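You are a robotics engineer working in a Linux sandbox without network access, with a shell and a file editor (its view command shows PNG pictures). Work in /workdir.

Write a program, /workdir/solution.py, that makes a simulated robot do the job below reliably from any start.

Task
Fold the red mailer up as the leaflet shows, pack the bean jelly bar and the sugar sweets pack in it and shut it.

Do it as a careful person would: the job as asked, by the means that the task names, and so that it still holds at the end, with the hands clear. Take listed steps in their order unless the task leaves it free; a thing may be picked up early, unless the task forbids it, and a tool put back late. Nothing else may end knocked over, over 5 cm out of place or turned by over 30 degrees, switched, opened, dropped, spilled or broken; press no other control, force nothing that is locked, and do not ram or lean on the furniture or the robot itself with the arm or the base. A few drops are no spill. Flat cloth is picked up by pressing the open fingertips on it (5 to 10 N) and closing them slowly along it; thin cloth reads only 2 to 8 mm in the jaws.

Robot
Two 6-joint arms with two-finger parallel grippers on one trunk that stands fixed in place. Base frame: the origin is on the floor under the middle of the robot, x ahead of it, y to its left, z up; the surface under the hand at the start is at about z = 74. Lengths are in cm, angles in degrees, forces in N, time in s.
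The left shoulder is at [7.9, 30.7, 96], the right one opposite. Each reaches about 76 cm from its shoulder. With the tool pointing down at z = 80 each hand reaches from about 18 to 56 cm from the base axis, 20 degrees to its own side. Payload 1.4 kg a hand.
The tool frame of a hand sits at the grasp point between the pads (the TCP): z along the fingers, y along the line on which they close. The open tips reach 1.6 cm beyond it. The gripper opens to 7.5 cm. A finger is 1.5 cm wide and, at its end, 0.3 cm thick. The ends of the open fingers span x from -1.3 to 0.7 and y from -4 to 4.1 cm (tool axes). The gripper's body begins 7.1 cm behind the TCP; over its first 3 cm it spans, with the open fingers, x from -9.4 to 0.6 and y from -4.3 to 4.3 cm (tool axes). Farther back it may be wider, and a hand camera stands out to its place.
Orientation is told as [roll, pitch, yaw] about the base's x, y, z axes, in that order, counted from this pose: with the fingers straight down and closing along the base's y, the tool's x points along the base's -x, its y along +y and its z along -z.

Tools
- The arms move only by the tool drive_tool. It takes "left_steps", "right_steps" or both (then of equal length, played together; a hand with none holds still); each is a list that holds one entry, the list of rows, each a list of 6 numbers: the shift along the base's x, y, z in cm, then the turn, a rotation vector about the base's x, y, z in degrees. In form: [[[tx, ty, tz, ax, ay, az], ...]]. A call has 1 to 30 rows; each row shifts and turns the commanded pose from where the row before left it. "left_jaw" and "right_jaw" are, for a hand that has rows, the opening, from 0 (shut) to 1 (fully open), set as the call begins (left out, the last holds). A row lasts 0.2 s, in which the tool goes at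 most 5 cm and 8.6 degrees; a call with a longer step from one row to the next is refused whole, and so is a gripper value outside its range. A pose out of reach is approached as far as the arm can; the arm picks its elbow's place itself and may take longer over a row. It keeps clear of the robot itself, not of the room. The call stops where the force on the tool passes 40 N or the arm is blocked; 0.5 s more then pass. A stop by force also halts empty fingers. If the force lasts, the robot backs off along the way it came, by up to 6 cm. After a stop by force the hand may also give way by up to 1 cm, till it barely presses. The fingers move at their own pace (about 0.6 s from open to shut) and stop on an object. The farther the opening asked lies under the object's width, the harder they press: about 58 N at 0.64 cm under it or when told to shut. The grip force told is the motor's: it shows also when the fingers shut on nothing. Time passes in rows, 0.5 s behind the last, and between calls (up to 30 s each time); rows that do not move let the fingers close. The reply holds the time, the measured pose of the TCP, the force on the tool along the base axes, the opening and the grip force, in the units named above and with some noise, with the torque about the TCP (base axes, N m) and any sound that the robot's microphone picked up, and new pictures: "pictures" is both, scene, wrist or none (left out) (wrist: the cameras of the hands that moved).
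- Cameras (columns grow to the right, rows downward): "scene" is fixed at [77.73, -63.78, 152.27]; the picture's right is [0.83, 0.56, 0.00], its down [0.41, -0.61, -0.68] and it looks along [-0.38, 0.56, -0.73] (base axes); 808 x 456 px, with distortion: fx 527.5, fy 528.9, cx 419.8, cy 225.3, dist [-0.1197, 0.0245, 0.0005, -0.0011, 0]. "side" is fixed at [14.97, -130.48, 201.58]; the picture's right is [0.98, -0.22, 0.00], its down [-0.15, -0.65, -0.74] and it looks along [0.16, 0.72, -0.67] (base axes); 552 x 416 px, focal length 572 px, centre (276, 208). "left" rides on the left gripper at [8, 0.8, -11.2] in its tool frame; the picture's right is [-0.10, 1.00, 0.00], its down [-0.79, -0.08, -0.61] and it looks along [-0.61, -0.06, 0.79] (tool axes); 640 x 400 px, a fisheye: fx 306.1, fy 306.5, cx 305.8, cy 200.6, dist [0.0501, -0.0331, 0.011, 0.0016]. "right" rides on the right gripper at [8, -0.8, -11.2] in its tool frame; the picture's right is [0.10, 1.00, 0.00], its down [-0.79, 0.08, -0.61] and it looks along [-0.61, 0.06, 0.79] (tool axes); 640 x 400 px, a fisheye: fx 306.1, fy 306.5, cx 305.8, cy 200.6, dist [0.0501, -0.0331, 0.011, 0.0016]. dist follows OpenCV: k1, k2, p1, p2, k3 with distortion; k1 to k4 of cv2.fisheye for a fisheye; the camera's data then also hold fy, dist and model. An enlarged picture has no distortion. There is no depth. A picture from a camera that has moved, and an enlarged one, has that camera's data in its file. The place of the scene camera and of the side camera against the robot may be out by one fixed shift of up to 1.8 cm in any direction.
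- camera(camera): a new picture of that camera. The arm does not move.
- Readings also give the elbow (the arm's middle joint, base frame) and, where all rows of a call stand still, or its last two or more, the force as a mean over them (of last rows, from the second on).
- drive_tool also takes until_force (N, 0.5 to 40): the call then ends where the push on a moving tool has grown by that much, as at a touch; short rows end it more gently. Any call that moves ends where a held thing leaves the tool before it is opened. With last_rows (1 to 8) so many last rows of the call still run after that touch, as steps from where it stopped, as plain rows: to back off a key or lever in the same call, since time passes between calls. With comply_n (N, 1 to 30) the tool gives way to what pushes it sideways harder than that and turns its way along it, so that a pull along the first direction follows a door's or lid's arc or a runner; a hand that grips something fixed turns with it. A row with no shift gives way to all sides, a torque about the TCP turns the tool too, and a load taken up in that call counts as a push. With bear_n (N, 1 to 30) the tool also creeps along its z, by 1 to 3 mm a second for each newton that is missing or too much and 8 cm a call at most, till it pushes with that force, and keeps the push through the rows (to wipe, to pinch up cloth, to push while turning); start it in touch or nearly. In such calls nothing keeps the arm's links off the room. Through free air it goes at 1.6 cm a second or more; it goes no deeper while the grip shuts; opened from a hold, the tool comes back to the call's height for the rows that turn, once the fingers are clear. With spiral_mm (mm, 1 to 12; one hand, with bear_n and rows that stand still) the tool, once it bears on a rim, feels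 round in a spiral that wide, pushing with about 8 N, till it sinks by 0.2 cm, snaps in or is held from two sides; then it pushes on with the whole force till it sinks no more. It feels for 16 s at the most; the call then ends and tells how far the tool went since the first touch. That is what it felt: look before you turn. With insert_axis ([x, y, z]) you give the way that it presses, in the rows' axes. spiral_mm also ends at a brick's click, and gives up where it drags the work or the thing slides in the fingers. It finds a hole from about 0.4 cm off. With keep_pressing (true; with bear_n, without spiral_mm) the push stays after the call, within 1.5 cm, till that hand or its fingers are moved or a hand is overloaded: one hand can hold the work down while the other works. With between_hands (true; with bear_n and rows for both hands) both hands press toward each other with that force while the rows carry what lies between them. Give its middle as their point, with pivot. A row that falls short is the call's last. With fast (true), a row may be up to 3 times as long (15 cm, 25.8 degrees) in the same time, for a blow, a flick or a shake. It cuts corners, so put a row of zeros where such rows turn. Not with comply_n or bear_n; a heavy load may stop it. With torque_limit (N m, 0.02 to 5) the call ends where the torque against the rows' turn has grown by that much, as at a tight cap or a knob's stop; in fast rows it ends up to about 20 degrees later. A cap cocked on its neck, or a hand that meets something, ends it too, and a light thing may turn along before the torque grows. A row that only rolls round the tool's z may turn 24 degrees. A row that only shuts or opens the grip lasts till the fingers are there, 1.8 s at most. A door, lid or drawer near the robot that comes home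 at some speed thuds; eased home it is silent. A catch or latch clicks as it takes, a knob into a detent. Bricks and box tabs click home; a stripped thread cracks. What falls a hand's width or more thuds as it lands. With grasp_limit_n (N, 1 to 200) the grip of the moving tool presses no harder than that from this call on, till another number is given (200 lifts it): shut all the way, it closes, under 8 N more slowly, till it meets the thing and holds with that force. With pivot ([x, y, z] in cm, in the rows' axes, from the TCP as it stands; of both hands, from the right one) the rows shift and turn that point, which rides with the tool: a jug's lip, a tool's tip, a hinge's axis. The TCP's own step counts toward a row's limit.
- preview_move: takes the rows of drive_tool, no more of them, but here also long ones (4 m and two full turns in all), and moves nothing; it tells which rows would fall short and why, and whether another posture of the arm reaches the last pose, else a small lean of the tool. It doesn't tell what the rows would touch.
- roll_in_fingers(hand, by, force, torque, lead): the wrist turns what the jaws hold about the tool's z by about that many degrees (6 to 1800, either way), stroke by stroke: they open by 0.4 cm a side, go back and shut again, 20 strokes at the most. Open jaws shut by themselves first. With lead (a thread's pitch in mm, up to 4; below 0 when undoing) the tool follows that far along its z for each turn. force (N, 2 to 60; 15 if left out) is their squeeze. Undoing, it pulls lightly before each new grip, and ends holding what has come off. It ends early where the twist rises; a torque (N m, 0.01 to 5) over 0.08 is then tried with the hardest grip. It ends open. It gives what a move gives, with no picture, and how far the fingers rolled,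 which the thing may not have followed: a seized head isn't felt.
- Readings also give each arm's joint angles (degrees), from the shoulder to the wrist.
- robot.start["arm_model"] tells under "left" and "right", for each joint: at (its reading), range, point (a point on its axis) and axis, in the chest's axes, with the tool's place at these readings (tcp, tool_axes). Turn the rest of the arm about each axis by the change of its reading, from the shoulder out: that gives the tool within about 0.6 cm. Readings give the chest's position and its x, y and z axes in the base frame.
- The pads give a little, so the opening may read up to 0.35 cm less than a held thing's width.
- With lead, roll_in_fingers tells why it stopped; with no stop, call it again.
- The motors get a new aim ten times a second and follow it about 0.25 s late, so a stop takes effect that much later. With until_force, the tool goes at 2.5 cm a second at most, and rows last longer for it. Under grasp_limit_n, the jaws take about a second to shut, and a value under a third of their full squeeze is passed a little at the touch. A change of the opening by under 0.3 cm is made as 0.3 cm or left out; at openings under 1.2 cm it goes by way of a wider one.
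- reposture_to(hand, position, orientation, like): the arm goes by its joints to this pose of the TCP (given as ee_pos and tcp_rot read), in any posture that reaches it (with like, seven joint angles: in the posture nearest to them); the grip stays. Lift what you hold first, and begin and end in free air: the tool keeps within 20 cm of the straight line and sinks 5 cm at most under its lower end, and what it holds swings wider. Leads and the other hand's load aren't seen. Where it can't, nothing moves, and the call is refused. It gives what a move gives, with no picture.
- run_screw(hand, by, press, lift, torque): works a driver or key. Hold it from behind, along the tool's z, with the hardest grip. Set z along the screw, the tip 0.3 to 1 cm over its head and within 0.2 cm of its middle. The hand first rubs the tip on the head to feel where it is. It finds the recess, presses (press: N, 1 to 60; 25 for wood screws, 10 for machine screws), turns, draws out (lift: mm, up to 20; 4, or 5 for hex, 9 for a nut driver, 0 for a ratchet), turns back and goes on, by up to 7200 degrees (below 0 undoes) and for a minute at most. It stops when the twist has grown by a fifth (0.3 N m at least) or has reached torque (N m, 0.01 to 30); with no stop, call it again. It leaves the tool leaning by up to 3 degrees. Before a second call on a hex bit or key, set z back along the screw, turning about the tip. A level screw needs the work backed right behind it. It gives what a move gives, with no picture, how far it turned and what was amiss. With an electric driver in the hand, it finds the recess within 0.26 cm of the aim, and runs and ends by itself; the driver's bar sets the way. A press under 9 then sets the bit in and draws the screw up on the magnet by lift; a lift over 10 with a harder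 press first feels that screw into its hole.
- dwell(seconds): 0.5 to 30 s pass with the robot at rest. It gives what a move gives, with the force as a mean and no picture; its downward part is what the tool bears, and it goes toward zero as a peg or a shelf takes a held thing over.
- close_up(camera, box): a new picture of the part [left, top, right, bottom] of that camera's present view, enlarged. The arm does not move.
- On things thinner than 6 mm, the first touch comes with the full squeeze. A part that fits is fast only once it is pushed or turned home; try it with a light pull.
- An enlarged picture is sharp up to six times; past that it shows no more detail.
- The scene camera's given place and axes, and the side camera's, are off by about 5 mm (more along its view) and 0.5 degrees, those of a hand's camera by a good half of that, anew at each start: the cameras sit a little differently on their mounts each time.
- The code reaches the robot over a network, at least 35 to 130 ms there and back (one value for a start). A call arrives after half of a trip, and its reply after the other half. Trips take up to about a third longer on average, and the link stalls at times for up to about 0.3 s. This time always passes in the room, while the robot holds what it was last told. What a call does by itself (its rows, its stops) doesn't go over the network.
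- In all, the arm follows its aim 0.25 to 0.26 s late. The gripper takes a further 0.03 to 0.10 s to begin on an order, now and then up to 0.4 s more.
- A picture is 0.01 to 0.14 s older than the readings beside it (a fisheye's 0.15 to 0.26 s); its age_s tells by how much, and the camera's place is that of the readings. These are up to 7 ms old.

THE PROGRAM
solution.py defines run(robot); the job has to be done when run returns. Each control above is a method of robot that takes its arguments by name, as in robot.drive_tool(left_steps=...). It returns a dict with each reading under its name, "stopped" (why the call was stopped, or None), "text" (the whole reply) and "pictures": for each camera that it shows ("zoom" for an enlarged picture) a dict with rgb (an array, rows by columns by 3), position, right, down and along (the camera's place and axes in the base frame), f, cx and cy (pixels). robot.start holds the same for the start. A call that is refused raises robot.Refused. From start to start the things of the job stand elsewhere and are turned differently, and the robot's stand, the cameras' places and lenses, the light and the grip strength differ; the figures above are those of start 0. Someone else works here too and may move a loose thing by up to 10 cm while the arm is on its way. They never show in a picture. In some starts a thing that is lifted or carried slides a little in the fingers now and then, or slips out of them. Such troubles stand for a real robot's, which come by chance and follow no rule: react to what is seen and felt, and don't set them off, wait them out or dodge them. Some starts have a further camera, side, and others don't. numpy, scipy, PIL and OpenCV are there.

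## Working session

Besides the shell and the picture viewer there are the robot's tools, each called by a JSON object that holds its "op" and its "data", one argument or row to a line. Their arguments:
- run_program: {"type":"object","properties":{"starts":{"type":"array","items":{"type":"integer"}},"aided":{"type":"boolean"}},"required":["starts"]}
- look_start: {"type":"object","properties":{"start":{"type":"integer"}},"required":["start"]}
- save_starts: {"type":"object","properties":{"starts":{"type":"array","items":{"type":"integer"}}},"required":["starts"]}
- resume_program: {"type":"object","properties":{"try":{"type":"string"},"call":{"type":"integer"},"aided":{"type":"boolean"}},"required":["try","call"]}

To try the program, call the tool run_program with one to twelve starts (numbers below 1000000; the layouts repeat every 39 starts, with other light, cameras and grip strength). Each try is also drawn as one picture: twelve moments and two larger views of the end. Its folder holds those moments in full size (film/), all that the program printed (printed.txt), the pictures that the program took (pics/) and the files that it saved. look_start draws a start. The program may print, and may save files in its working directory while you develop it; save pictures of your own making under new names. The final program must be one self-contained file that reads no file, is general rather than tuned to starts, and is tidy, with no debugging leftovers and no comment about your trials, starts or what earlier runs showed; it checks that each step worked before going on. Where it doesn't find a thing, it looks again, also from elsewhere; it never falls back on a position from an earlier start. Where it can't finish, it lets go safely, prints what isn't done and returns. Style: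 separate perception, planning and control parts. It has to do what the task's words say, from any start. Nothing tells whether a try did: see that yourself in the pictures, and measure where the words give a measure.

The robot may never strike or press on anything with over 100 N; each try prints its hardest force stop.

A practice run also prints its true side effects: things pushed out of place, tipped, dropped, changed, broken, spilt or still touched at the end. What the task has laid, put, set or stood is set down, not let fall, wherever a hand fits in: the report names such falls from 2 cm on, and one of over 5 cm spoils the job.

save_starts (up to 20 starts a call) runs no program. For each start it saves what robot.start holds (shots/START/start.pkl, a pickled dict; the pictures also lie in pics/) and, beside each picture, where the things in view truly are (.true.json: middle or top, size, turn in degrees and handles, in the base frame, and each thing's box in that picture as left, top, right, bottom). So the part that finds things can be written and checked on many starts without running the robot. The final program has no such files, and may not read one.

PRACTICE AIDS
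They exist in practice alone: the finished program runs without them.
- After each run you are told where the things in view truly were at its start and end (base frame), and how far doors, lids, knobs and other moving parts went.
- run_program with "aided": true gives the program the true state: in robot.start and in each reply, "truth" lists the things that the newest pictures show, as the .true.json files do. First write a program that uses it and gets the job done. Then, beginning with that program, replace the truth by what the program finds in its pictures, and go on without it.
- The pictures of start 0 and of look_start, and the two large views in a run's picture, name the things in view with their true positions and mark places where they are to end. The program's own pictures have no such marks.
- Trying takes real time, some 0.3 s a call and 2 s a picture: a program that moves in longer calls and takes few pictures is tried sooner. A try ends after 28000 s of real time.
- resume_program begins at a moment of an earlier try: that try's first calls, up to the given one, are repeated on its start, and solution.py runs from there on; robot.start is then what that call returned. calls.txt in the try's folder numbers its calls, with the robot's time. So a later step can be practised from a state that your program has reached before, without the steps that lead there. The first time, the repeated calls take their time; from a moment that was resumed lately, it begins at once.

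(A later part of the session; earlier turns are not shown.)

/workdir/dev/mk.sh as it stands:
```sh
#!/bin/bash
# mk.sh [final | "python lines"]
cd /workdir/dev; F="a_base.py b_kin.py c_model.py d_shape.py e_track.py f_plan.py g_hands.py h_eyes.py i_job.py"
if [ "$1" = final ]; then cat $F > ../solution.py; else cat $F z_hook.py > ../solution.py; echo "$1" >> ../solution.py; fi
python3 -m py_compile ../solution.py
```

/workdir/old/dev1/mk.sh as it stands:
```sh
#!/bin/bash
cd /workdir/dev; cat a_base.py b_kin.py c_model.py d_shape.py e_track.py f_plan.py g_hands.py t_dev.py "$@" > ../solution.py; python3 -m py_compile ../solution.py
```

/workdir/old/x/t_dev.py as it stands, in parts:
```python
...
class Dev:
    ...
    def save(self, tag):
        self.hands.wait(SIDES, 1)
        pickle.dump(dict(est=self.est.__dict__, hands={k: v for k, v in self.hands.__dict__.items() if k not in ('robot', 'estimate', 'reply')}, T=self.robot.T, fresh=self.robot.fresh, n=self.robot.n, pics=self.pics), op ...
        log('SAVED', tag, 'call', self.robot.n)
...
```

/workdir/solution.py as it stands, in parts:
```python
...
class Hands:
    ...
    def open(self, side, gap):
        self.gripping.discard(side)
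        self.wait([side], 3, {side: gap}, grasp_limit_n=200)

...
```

{"op": "run_program", "data": {
  "starts": [1100,1093],
  "aided": true
}}

```text
start 1100: the program ran to its end; ended at 839 s after 435 calls; force stops 0; side effects: gift flap is still touched; picture: runs/106_start1100/film.png
truly, at the start (base frame, cm): red mailer middle [41.2, -12.3, 74.1], turned -102.0 degrees; bean jelly bar middle [53.4, 21.4, 74.9], turned 106.0 degrees; red mailer inside top [41.6, -12.4, 74.3], turned -102.0 degrees; sugar sweets pack middle [53.4, -49.1, 74.9], turned 80.0 degrees; red mailer right front ear middle [28.9, -23.4, 74.1], turned to -0.0 degrees (shut 90.0, open 0.0); red mailer right outer wall middle [38.3, -26.0, 74.1], turned to 0.0 degrees (shut 90.0, open 0.0); red mailer right wall top middle [37.5, -29.4, 74.1], turned to 0.0 degrees (shut 90.0, open 0.0); red mailer right inner wall middle [36.8, -32.8, 74.1], turned to 0.0 degrees (shut 90.0, open 0.0); red mailer front wall middle [31.7, -10.2, 74.1], turned to 0.0 degrees (shut 90.0, open 0.0); red mailer right back ear middle [47.8, -27.5, 74.1], turned to 0.0 degrees (shut 90.0, open 0.0); red mailer back wall middle [50.8, -14.4, 74.1], turned to -0.0 degrees (shut 90.0, open 0.0); red mailer left front ear middle [34.6, 2.9, 74.1], turned to -0.0 degrees (shut 90.0, open 0.0); red mailer right lid wing middle [57.8, -28.2, 74.1], turned to 0.0 degrees (shut 90.0, open 0.0); red mailer left outer wall middle [44.2, 1.4, 74.1], turned to 0.0 degrees (shut 90.0, open 0.0); red mailer lid middle [60.2, -16.4, 74.1], turned to -0.0 degrees (shut 90.0, open 0.0); red mailer left wall top middle [44.9, 4.8, 74.1], turned to 0.0 degrees (shut 90.0, open 0.0)
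truly, at the end (base frame, cm): red mailer middle [39.6, 0.5, 74.2], turned -90.0 degrees; bean jelly bar middle [44.4, 38.1, 74.9], turned 179.0 degrees; red mailer inside top [40.0, 0.5, 74.3], turned -90.0 degrees; sugar sweets pack middle [43.1, -43.1, 74.9], turned 0.0 degrees; red mailer tuck flap middle [45.6, 0.5, 96.2], turned to -5.1 degrees (shut 90.0, open 0.0); red mailer right wall top middle [39.6, -10.0, 80.5], turned to 80.9 degrees (shut 90.0, open 0.0); red mailer right lid wing middle [45.8, -11.6, 87.1], turned to -1.3 degrees (shut 90.0, open 0.0); red mailer lid middle [45.8, 0.5, 86.9], turned to 1.8 degrees (shut 90.0, open 0.0); red mailer left lid wing middle [45.7, 12.6, 87.1], turned to 1.3 degrees (shut 90.0, open 0.0); red mailer right front ear middle [35.8, -10.0, 77.3], turned to 89.6 degrees (shut 90.0, open 0.0); red mailer right inner wall middle [39.6, -9.6, 77.5], turned to 98.3 degrees (shut 90.0, open 0.0); red mailer right outer wall middle [39.6, -10.3, 77.3], turned to 89.6 degrees (shut 90.0, open 0.0); red mailer right back ear middle [43.2, -10.0, 77.1], turned to 89.6 degrees (shut 90.0, open 0.0); red mailer front wall middle [32.8, 0.5, 77.3], turned to 88.0 degrees (shut 90.0, open 0.0); red mailer back wall middle [46.2, 0.5, 77.3], turned to 91.0 degrees (shut 90.0, open 0.0); red mailer left back ear middle [43.2, 11.4, 77.1], turned to 82.7 degrees (shut 90.0, open 0.0)
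truly, parts that move: red mailer right front ear turns from 90 (shut) to 0 (open) degrees: -0 at the start, -23.5 to 150.9 on the way, 89.6 at the end; red mailer right outer wall turns from 90 (shut) to 0 (open) degrees: 0 at the start, 0 to 90.4 on the way, 89.6 at the end; red mailer right wall top turns from 90 (shut) to 0 (open) degrees: 0 at the start, 0 to 99 on the way, 80.9 at the end; red mailer right inner wall turns from 90 (shut) to 0 (open) degrees: 0 at the start, -1.5 to 109.6 on the way, 98.3 at the end; red mailer front wall turns from 90 (shut) to 0 (open) degrees: 0 at the start, 0 to 146.2 on the way, 88 at the end; red mailer right back ear turns from 90 (shut) to 0 (open) degrees: 0 at the start, 0 to 141.6 on the way, 89.6 at the end; red mailer back wall turns from 90 (shut) to 0 (open) degrees: -0 at the start, -0 to 129.6 on the way, 91 at the end; red mailer left front ear turns from 90 (shut) to 0 (open) degrees: -0 at the start, -23.5 to 147.5 on the way, 87.8 at the end

start 1093: the program ran to its end; ended at 846 s after 446 calls; force stops 0; side effects: gift flap is still touched; picture: runs/106_start1093/film.png
truly, at the start (base frame, cm): red mailer middle [38.4, 13.3, 74.1], turned -139.0 degrees; bean jelly bar middle [28.5, 40.2, 74.9], turned 104.0 degrees; red mailer inside top [38.6, 13.0, 74.3], turned -139.0 degrees; sugar sweets pack middle [40.8, -32.3, 74.9], turned -41.0 degrees; red mailer front wall middle [31.9, 20.6, 74.1], turned to 0.0 degrees (shut 90.0, open 0.0); red mailer left front ear middle [42.2, 29.4, 74.1], turned to -0.0 degrees (shut 90.0, open 0.0); red mailer right front ear middle [21.8, 11.7, 74.1], turned to -0.0 degrees (shut 90.0, open 0.0); red mailer left outer wall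 middle [48.9, 22.5, 74.1], turned to 0.0 degrees (shut 90.0, open 0.0); red mailer right inner wall middle [22.6, -0.5, 74.1], turned to 0.0 degrees (shut 90.0, open 0.0); red mailer right wall top middle [25.2, 1.8, 74.1], turned to 0.0 degrees (shut 90.0, open 0.0); red mailer right back ear middle [34.6, -2.9, 74.1], turned to 0.0 degrees (shut 90.0, open 0.0); red mailer right outer wall middle [27.8, 4.1, 74.1], turned to 0.0 degrees (shut 90.0, open 0.0); red mailer left wall top middle [51.6, 24.8, 74.1], turned to 0.0 degrees (shut 90.0, open 0.0); red mailer back wall middle [44.8, 5.9, 74.1], turned to -0.0 degrees (shut 90.0, open 0.0); red mailer left inner wall middle [54.1, 27.0, 74.1], turned to 0.0 degrees (shut 90.0, open 0.0); red mailer right lid wing middle [42.2, -9.4, 74.1], turned to 0.0 degrees (shut 90.0, open 0.0)
truly, at the end (base frame, cm): red mailer middle [39.0, -0.4, 74.2], turned -91.0 degrees; bean jelly bar middle [28.5, 40.2, 74.9], turned 104.0 degrees; red mailer inside top [39.4, -0.5, 74.3], turned -91.0 degrees; sugar sweets pack middle [44.0, -39.1, 74.9], turned 0.0 degrees; red mailer tuck flap middle [45.5, -0.6, 96.2], turned to -2.7 degrees (shut 90.0, open 0.0); red mailer right wall top middle [38.8, -11.0, 80.5], turned to 90.0 degrees (shut 90.0, open 0.0); red mailer right lid wing middle [45.3, -12.6, 87.1], turned to 1.4 degrees (shut 90.0, open 0.0); red mailer lid middle [45.6, -0.6, 86.9], turned to 2.8 degrees (shut 90.0, open 0.0); red mailer right front ear middle [35.0, -10.9, 77.3], turned to 89.6 degrees (shut 90.0, open 0.0); red mailer left lid wing middle [45.8, 11.5, 87.1], turned to 1.3 degrees (shut 90.0, open 0.0); red mailer right inner wall middle [38.8, -10.6, 77.3], turned to 89.4 degrees (shut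 90.0, open 0.0); red mailer right outer wall middle [38.8, -11.3, 77.3], turned to 89.6 degrees (shut 90.0, open 0.0); red mailer right back ear middle [42.5, -11.0, 77.2], turned to 89.6 degrees (shut 90.0, open 0.0); red mailer front wall middle [32.2, -0.3, 77.3], turned to 88.0 degrees (shut 90.0, open 0.0); red mailer back wall middle [45.7, -0.6, 77.3], turned to 88.6 degrees (shut 90.0, open 0.0); red mailer left back ear middle [43.0, 10.3, 77.2], turned to 83.8 degrees (shut 90.0, open 0.0)
truly, parts that move: red mailer front wall turns from 90 (shut) to 0 (open) degrees: 0 at the start, 0 to 148 on the way, 88 at the end; red mailer left front ear turns from 90 (shut) to 0 (open) degrees: -0 at the start, -27.8 to 148.4 on the way, 88.3 at the end; red mailer right front ear turns from 90 (shut) to 0 (open) degrees: -0 at the start, -27.8 to 150.6 on the way, 89.6 at the end; red mailer left outer wall turns from 90 (shut) to 0 (open) degrees: 0 at the start, 0 to 1 on the way, 0.1 at the end; red mailer right inner wall turns from 90 (shut) to 0 (open) degrees: 0 at the start, 0 to 108.1 on the way, 89.4 at the end; red mailer right wall top turns from 90 (shut) to 0 (open) degrees: 0 at the start, 0 to 99.3 on the way, 90 at the end; red mailer right back ear turns from 90 (shut) to 0 (open) degrees: 0 at the start, 0 to 142.1 on the way, 89.6 at the end; red mailer right outer wall turns from 90 (shut) to 0 (open) degrees: 0 at the start, 0 to 92.4 on the way, 89.6 at the end
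```

```bash
cd /workdir; cp tmp/sol105.py solution.py; grep -v "^  \[.*\(bean\|suga\)" runs/106_start1100/log.txt | cut -c1-200 | tail -70
```

```text
[4] 0s survey:1810 [41.4, -12.2, -12.2] off [0.2, 0.1, 0.0]  m0.95/0.04 2s 
[21] 31s tune_arms:1821<survey:1814 [41.4, -12.3, -11.8] off [0.2, 0.0, 0.3]  m0.90/0.00 0s 
== [34] set the bean jelly bar aside #0
== [48] set the sugar sweets pack aside #0
  [61] ! slack -17 right set_aside:1907<logged:2555<_hpersist:2556
  [61] MISHAP out of reach set_aside:1907<logged:2555<_hpersist:2556
  [64] ! slack -13 right leave:1741<back_off:1761<set_aside:1909
  [64] MISHAP out of reach leave:1741<back_off:1761<set_aside:1909
  [67] ! slack -11 right leave:1741<back_off:1761<set_aside:1909
  [67] MISHAP out of reach leave:1741<back_off:1761<set_aside:1909
  [70] ! slack -9 right leave:1741<back_off:1761<set_aside:1909
  [70] MISHAP out of reach leave:1741<back_off:1761<set_aside:1909
== [74] bend the back crease #0
== [74] turn the blank #0
[79] 116s drag:1930<logged:2555 [41.6, -12.4, -11.7] off [0.4, -0.1, 0.5]  m0.91/0.02 1s 
[88] 131s drag:1944<logged:2555 [32.9, -1.2, -9.5] off [0.2, 0.0, 0.3]  m0.93/0.02 1s 
   stroke [41.6, -12.4, -11.7] -> [30.9, 1.2, -11.7] got [32.9, -1.2, -9.5] 
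== [88] turn the blank #1
[93] 133s drag:1930<logged:2555 [32.8, -1.2, -9.5] off [0.2, 0.0, 0.3]  m0.91/0.02 1s 
[102] 146s drag:1944<logged:2555 [31.1, -3.3, 31.7] off [0.3, 0.0, 0.5]  m0.88/0.03 1s 
   stroke [32.8, -1.2, -9.5] -> [32.7, -4.2, 48.0] got [31.1, -3.3, 31.7] 
== [102] turn the blank #2
[107] 149s drag:1930<logged:2555 [31.0, -3.2, 31.6] off [0.2, 0.1, 0.4]  m0.91/0.02 1s 
[116] 162s drag:1944<logged:2555 [41.0, -7.0, 58.8] off [0.3, 0.1, 0.6]  m0.94/0.02 1s 
   stroke [31.0, -3.2, 31.6] -> [39.6, -6.7, 57.0] got [41.0, -7.0, 58.8] 
[129] 186s tune_arms:1821<line_up:1952 [41.0, -7.0, 58.8] off [0.3, 0.1, 0.6]  m0.91/0.00 0s 
[140] 203s come_to:1724<press:1776 [41.0, -7.0, 58.8] off [0.3, 0.1, 0.6]  m0.95/0.02 1s 
[146] 213s come_to:1724<raise_floor:1971 [41.1, -6.9, 58.9] off [0.4, 0.2, 0.8]  m0.95/0.03 0s 
[155] 232s come_to:1724<raise_floor:1979 [41.1, -7.0, 59.1] off [0.3, 0.0, 0.5] floor=6 m0.91/0.02 1s 
[174] 326s raise_floor:1999<logged:2555 [42.4, -5.8, 60.9] off [0.5, 0.2, 0.5] floor=73 m0.89/0.04 1s 
== [174] bend the front crease #0
[178] 331s come_to:1724<grip_card:1781 [42.4, -5.7, 61.0] off [0.5, 0.3, 0.5]  m0.63/0.04 1s 
[197] 456s slide_home:2034<raise_front:2027 [39.8, 0.0, -0.3] off [0.3, 0.3, 0.4] floor=0 front=89? back=55? front_earR=-11 front_earL=-12 m0.84/0.03 1s 
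== [197] fold the left front ear in #0
[201] 460s come_to:1724<press:1776 [39.8, 0.1, -0.3] off [0.3, 0.3, 0.5]  m0.88/0.03 0s 
[208] 472s come_to:1724<fold:1791 [39.9, -0.0, -0.3] off [0.4, 0.2, 0.4]  m0.88/0.03 1s 
[228] 507s fold_ear:2082<logged:2555 [39.7, 0.1, -0.2] off [0.3, 0.3, 0.5] front=81 front_earL=84(T88) m0.87/0.02 1s 
== [228] fold the left back ear in #0
[232] 509s come_to:1724<straighten:2063 [39.7, 0.2, -0.3] off [0.3, 0.3, 0.5] front_earL=84(T88) m0.81/0.02 1s 
[239] 519s straighten:2069<fold_ear:2078 [39.7, 0.2, -0.2] off [0.3, 0.4, 0.5] back=73 front_earL=84(T88) m0.70/0.03 1s 
[243] 521s come_to:1724<fold:1791 [39.6, 0.1, -0.1] off [0.1, 0.3, 0.6] front_earL=84(T88) m0.68/0.03 0s 
[264] 557s fold_ear:2082<logged:2555 [39.7, 0.1, -0.2] off [0.2, 0.3, 0.4] back=64 front_earL=84(T88) back_earL=85 m0.84/0.02 1s 
== [264] fold the right front ear in #0
[272] 574s come_to:1724<press:1776 [39.7, -0.1, -0.2] off [0.3, 0.1, 0.4] front_earL=84(T88) m0.87/0.03 1s 
[278] 585s come_to:1724<fold:1791 [39.9, 0.0, -0.2] off [0.4, 0.2, 0.4] front_earL=84(T88) m0.88/0.03 0s 
[299] 621s fold_ear:2082<logged:2555 [39.8, -0.2, -0.3] off [0.3, -0.0, 0.3] front=78 front_earR=85(T90) front_earL=84(T88) m0.86/0.02 1s 
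== [299] fold the right back ear in #0
[303] 623s come_to:1724<straighten:2063 [39.9, 0.0, -0.3] off [0.4, 0.2, 0.5] front_earR=85(T90) front_earL=84(T88) m0.86/0.03 0s 
[311] 634s straighten:2069<fold_ear:2078 [39.9, -0.1, -0.3] off [0.5, 0.1, 0.5] back=75 front_earR=85(T90) front_earL=84(T88) m0.79/0.03 1s 
[315] 636s come_to:1724<fold:1791 [40.0, -0.0, -0.3] off [0.6, 0.2, 0.5] front=79(T76) front_earR=85(T90) front_earL=84(T88) m0.74/0.04 0s 
[335] 671s fold_ear:2082<logged:2555 [39.8, -0.1, -0.3] off [0.3, 0.1, 0.3] back=61 front_earR=85(T90) back_earR=87 front_earL=84(T88) m0.93/0.02 1s 
== [335] lock the right side #0
== [335] raise the right side #0
[339] 674s come_to:1724<lift_side:2103 [39.7, 0.1, -0.2] off [0.2, 0.3, 0.4] front_earR=85(T90) front_earL=84(T88) m0.92/0.04 0s 
[351] 693s come_to:1724<lift_side:2112 [39.7, 0.0, -0.3] off [0.3, 0.2, 0.3] front_earR=85(T90) rimR=14 front_earL=84(T88) m0.85/0.04 0s 
[364] 729s lift_side:2126<logged:2555 [39.7, -0.1, -0.3] off [0.2, 0.1, 0.3] front_earR=85(T90) outerR=50 front_earL=84(T88) m0.80/0.04 0s 
[368] 735s come_to:1724<straighten:2063 [39.8, 0.0, -0.2] off [0.3, 0.2, 0.4] front_earR=85(T90) front_earL=84(T88) m0.83/0.04 0s 
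[375] 743s straighten:2069<hold_walls_upright:2132 [39.9, -0.0, -0.3] off [0.4, 0.2, 0.3] front=90 front_earR=85(T90) front_earL=84(T88) m0.83/0.05 0s 
[379] 750s come_to:1724<straighten:2063 [39.9, 0.1, -0.3] off [0.4, 0.3, 0.3] front_earR=85(T90) front_earL=84(T88) m0.91/0.03 0s 
[386] 759s straighten:2069<hold_walls_upright:2134 [39.9, -0.1, -0.4] off [0.4, 0.1, 0.3] front=93(T88) back=74 front_earR=85(T90) front_earL=84(T88) m0.77/0.04 0s 
[394] 776s come_to:1724<grip_card:1781 [39.7, -0.1, -0.6] off [0.2, 0.2, 0.0] front_earL=84(T88) m0.76/0.06 0s 
[405] 791s come_to:1724<roll_side:2158 [40.0, 0.2, -0.3] off [0.3, 0.2, 0.4] back=89 lid=4 tuck=-4 front_earR=85(T90) innerR=3 front_earL=84(T88) m0.84/0.04 0s 
  [423] ! heard: click, click seat_tabs:2187<fold_side:2218
[429] 828s seat_tabs:2194<fold_side:2218 [40.0, 0.6, 0.7] off [0.4, 0.1, 0.6] front_earR=90 outerR=88 rimR=81 innerR=99 m0.86/0.04 0s 
== [435] until lock the left side
END 435 calls 838.8 s; real 970 cpu 38
```

```bash
cd /workdir; grep -n "straighten\|MISHAP\|slack\|stroke\|click" runs/106_start1093/log.txt | cut -c1-190; dev/mk.sh final; cp solution.py tmp/sol107.py; cp tmp/sol105.py solution.py; awk 'length>120 {print FNR": "length}' tmp/sol107.py; diff tmp/sol105.py tmp/sol107.py
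```

```text
12:   stroke [38.5, 13.7, -48.9] -> [32.8, 4.3, -48.9] got [33.5, 5.5, -48.7] 
16:   stroke [33.6, 5.5, -48.8] -> [30.9, -0.9, 8.7] got [30.6, 1.0, -4.5] 
20:   stroke [30.6, 1.2, -4.4] -> [33.1, -4.6, 53.1] got [33.3, -2.0, 38.5] 
24:   stroke [33.3, -2.0, 38.5] -> [39.6, -6.7, 57.0] got [38.5, -5.9, 55.4] 
28:   stroke [38.4, -5.8, 55.4] -> [39.6, -6.7, 57.0] got [39.7, -6.7, 57.2] 
41:[240] 512s come_to:1724<straighten:2063 [39.3, -0.3, -0.8] off [0.2, 0.3, 0.2] front_earL=85(T88) m0.87/0.03 0s 
42:[248] 522s straighten:2069<fold_ear:2078 [39.3, -0.3, -0.8] off [0.2, 0.3, 0.3] back=74 front_earL=85(T88) m0.89/0.02 1s 
50:[312] 627s come_to:1724<straighten:2063 [39.3, -0.4, -0.9] off [0.3, 0.1, 0.4] front=74(T78) front_earR=84(T90) front_earL=85(T88) m0.89/0.03 0s 
51:[319] 637s straighten:2069<fold_ear:2078 [39.4, -0.6, -0.9] off [0.3, -0.0, 0.4] front=75(T78) back=74 front_earR=84(T90) front_earL=85(T88) m0.87/0.02 0s 
59:[378] 740s come_to:1724<straighten:2063 [39.3, -0.3, -0.9] off [0.3, 0.3, 0.2] front_earR=84(T90) front_earL=85(T88) m0.83/0.04 0s 
60:[386] 749s straighten:2069<hold_walls_upright:2132 [39.4, -0.4, -1.0] off [0.3, 0.2, 0.2] front=88 front_earR=84(T90) rimR=7 front_earL=85(T88) m0.83/0.04 0s 
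61:[390] 756s come_to:1724<straighten:2063 [39.3, -0.4, -0.8] off [0.3, 0.2, 0.3] front_earR=84(T90) front_earL=85(T88) m0.91/0.03 0s 
62:[397] 766s straighten:2069<hold_walls_upright:2134 [39.4, -0.6, -0.9] off [0.3, -0.0, 0.2] back=74 front_earR=84(T90) front_earL=85(T88) m0.87/0.03 0s 
65:  [434] ! heard: click, click seat_tabs:2187<fold_side:2218
1058a1059,1065
> def stalled(before, expected, after):
>     """Whether the blank has followed only a small part of a long stroke."""
>     planned, made = (np.linalg.norm(apply(pose, OUTLINE) - apply(before, OUTLINE), axis=1).mean()
>                      for pose in (expected, after))
>     return planned > 4.0 and made < 0.25 * planned
> 
> 
1065c1072
< def drag_route(estimate, side, centres, turns):
---
> def drag_route(estimate, side, centres, turns, force):
1074c1081
<     pulls = [0.6 * DRAG_FORCE * unit(b - a) for a, b in zip(spots, spots[1:])]
---
>     pulls = [0.6 * force * unit(b - a) for a, b in zip(spots, spots[1:])]
1079,1080c1086,1087
<         routes.append([goals[0], goals[0].giving(-DRAG_FORCE * EZ)]
<                       + [goal.giving(pull - DRAG_FORCE * EZ) for goal, pull in zip(goals, pulls[:1] + pulls)])
---
>         routes.append([goals[0], goals[0].giving(-force * EZ)]
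>                       + [goal.giving(pull - force * EZ) for goal, pull in zip(goals, pulls[:1] + pulls)])
1798c1805
<     blank_place = BLANK_POSE
---
>     blank_place, drag_force = BLANK_POSE, DRAG_FORCE
1917c1924
<             return stroke, {side: drag_route(self.estimate, side, *stroke) for side in SIDES}
---
>             return stroke, {side: drag_route(self.estimate, side, *stroke, self.drag_force) for side in SIDES}
1931c1938
<         self.hands.move({side: [end.giving(-DRAG_FORCE * EZ), end, end.raised(8.0)] for side, end in ends.items()},
---
>         self.hands.move({side: [end.giving(-self.drag_force * EZ), end, end.raised(8.0)] for side, end in ends.items()},
1935c1942,1943
<         self.estimate.expect_at(frame(None, centres[-1] - centres[0]) @ turned @ self.pose, 1.5, 6.0)
---
>         before, expected = self.pose, frame(None, centres[-1] - centres[0]) @ turned @ self.pose
>         self.estimate.expect_at(expected, 1.5, 6.0)
1936a1945,1946
>         if stalled(before, expected, self.pose):
>             self.drag_force = min(self.drag_force + 4.0, 2.5 * DRAG_FORCE)
2047c2057
<         short, rest = {"front": (12.0, 88.0), "back": (5.0, 78.0)}[wall]
---
>         short, rest, tops = {"front": (12.0, 88.0, [94.0]), "back": (5.0, 78.0, [94.0, 101.0, 108.0])}[wall]
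2052,2058c2062,2071
<         self.come_to(side, 0.0, lambda: goal(self.angle(wall) - short).from_behind(5.0))
<         before = self.angle(wall)
<         route = map(goal, np.linspace(before, 94.0, 4), (0.2, 0.6, 1.0, 1.3))
<         self.hands.move({side: list(route)}, 1.0, hold=4)
<         self.hands.move({side: [goal(rest - 2.0), *goal(rest - 12.0).from_behind(5.0)[::-1]]}, 1.5)
<         self.expect(side, 4.0, **{wall: rest})
<         self.eyes.look(side, **{wall: before})
---
>         for top in tops:
>             self.come_to(side, 0.0, lambda: goal(self.angle(wall) - short).from_behind(5.0))
>             before = self.angle(wall)
>             route = map(goal, np.linspace(before, top, 4), (0.2, 0.6, 1.0, 1.3))
>             self.hands.move({side: list(route)}, 1.0, hold=4)
>             self.hands.move({side: [goal(rest - 2.0), *goal(rest - 12.0).from_behind(5.0)[::-1]]}, 1.5)
>             self.expect(side, 4.0, **{wall: rest})
>             self.eyes.look(side, **{wall: before})
>             if self.angle(wall) > rest - 8.0:
>                 return
```

```bash
cd /workdir; cmp solution.py runs/105_start1082/solution.py && echo "solution.py is the tested version"; grep -n "open(\|pickle\|truth\|OPT\b" solution.py | grep -v "hands.open\|def open\|self.open" ; ls runs/105_start1082/film | tail -4; python3 - <<'E'
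from PIL import Image,ImageDraw
import glob
S=[1068,1070,1071,1072,1074,1075,1078,1079,1081,1082]
M=Image.new('RGB',(5*340,2*300))
for k,s in enumerate(S):
    f=sorted(glob.glob(f'runs/105_start{s}/pics/*_zoom.png'))[-1]
    i=Image.open(f).convert('RGB');i.thumbnail((340,300));i=i.resize((340,int(i.height*340/i.width)))
    ImageDraw.Draw(i).text((3,3),str(s),fill='yellow');M.paste(i,((k%5)*340,(k//5)*300))
M.save('tmp/ends.png')
E
```

```text
solution.py is the tested version
08_779s.png
09_961s.png
10_1124s.png
11_1269s.png
```

View /workdir/tmp/ends.png

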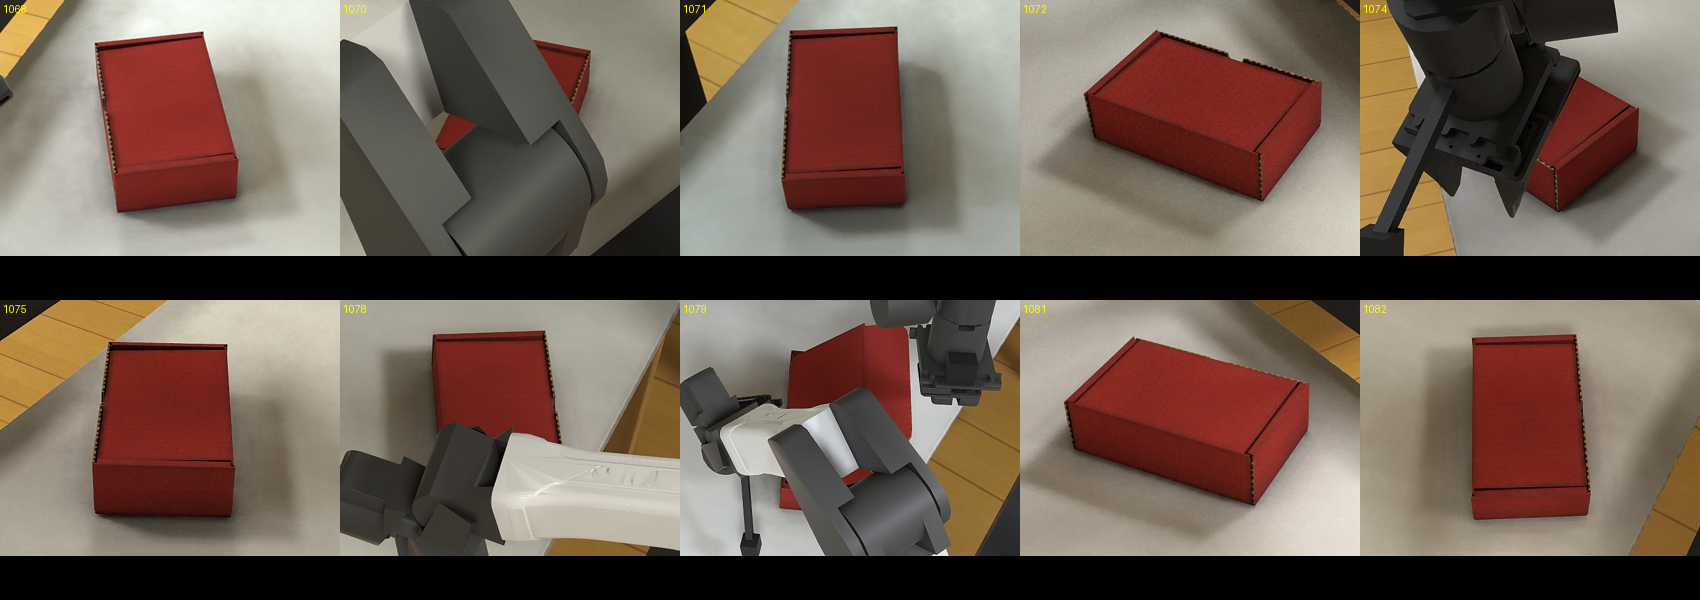

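```bash
cd /workdir; python3 - <<'E'
from PIL import Image,ImageDraw
import glob
S=[1070,1074,1078,1079]
M=Image.new('RGB',(4*420,2*265))
for k,s in enumerate(S):
    for r,cam in enumerate(('left','right')):
        f=max(glob.glob(f'runs/105_start{s}/pics/*_{cam}.png'),key=lambda f:int(f.split('/')[-1].split('_')[0]))
        i=Image.open(f).convert('RGB').resize((420,262))
        ImageDraw.Draw(i).text((3,3),f"{s} {f.split('/')[-1]}",fill='yellow');M.paste(i,(k*420,r*265))
M.save('tmp/ends.png')
E
```

```text
(no output)
```

View /workdir/tmp/ends.png

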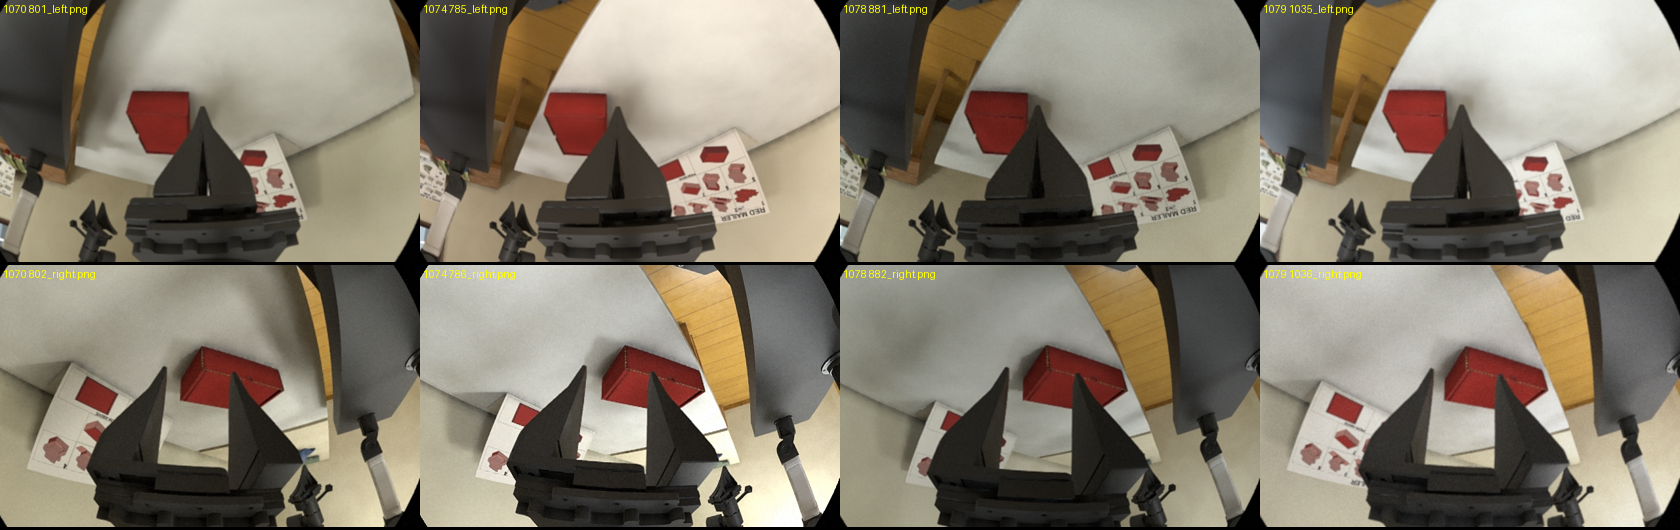

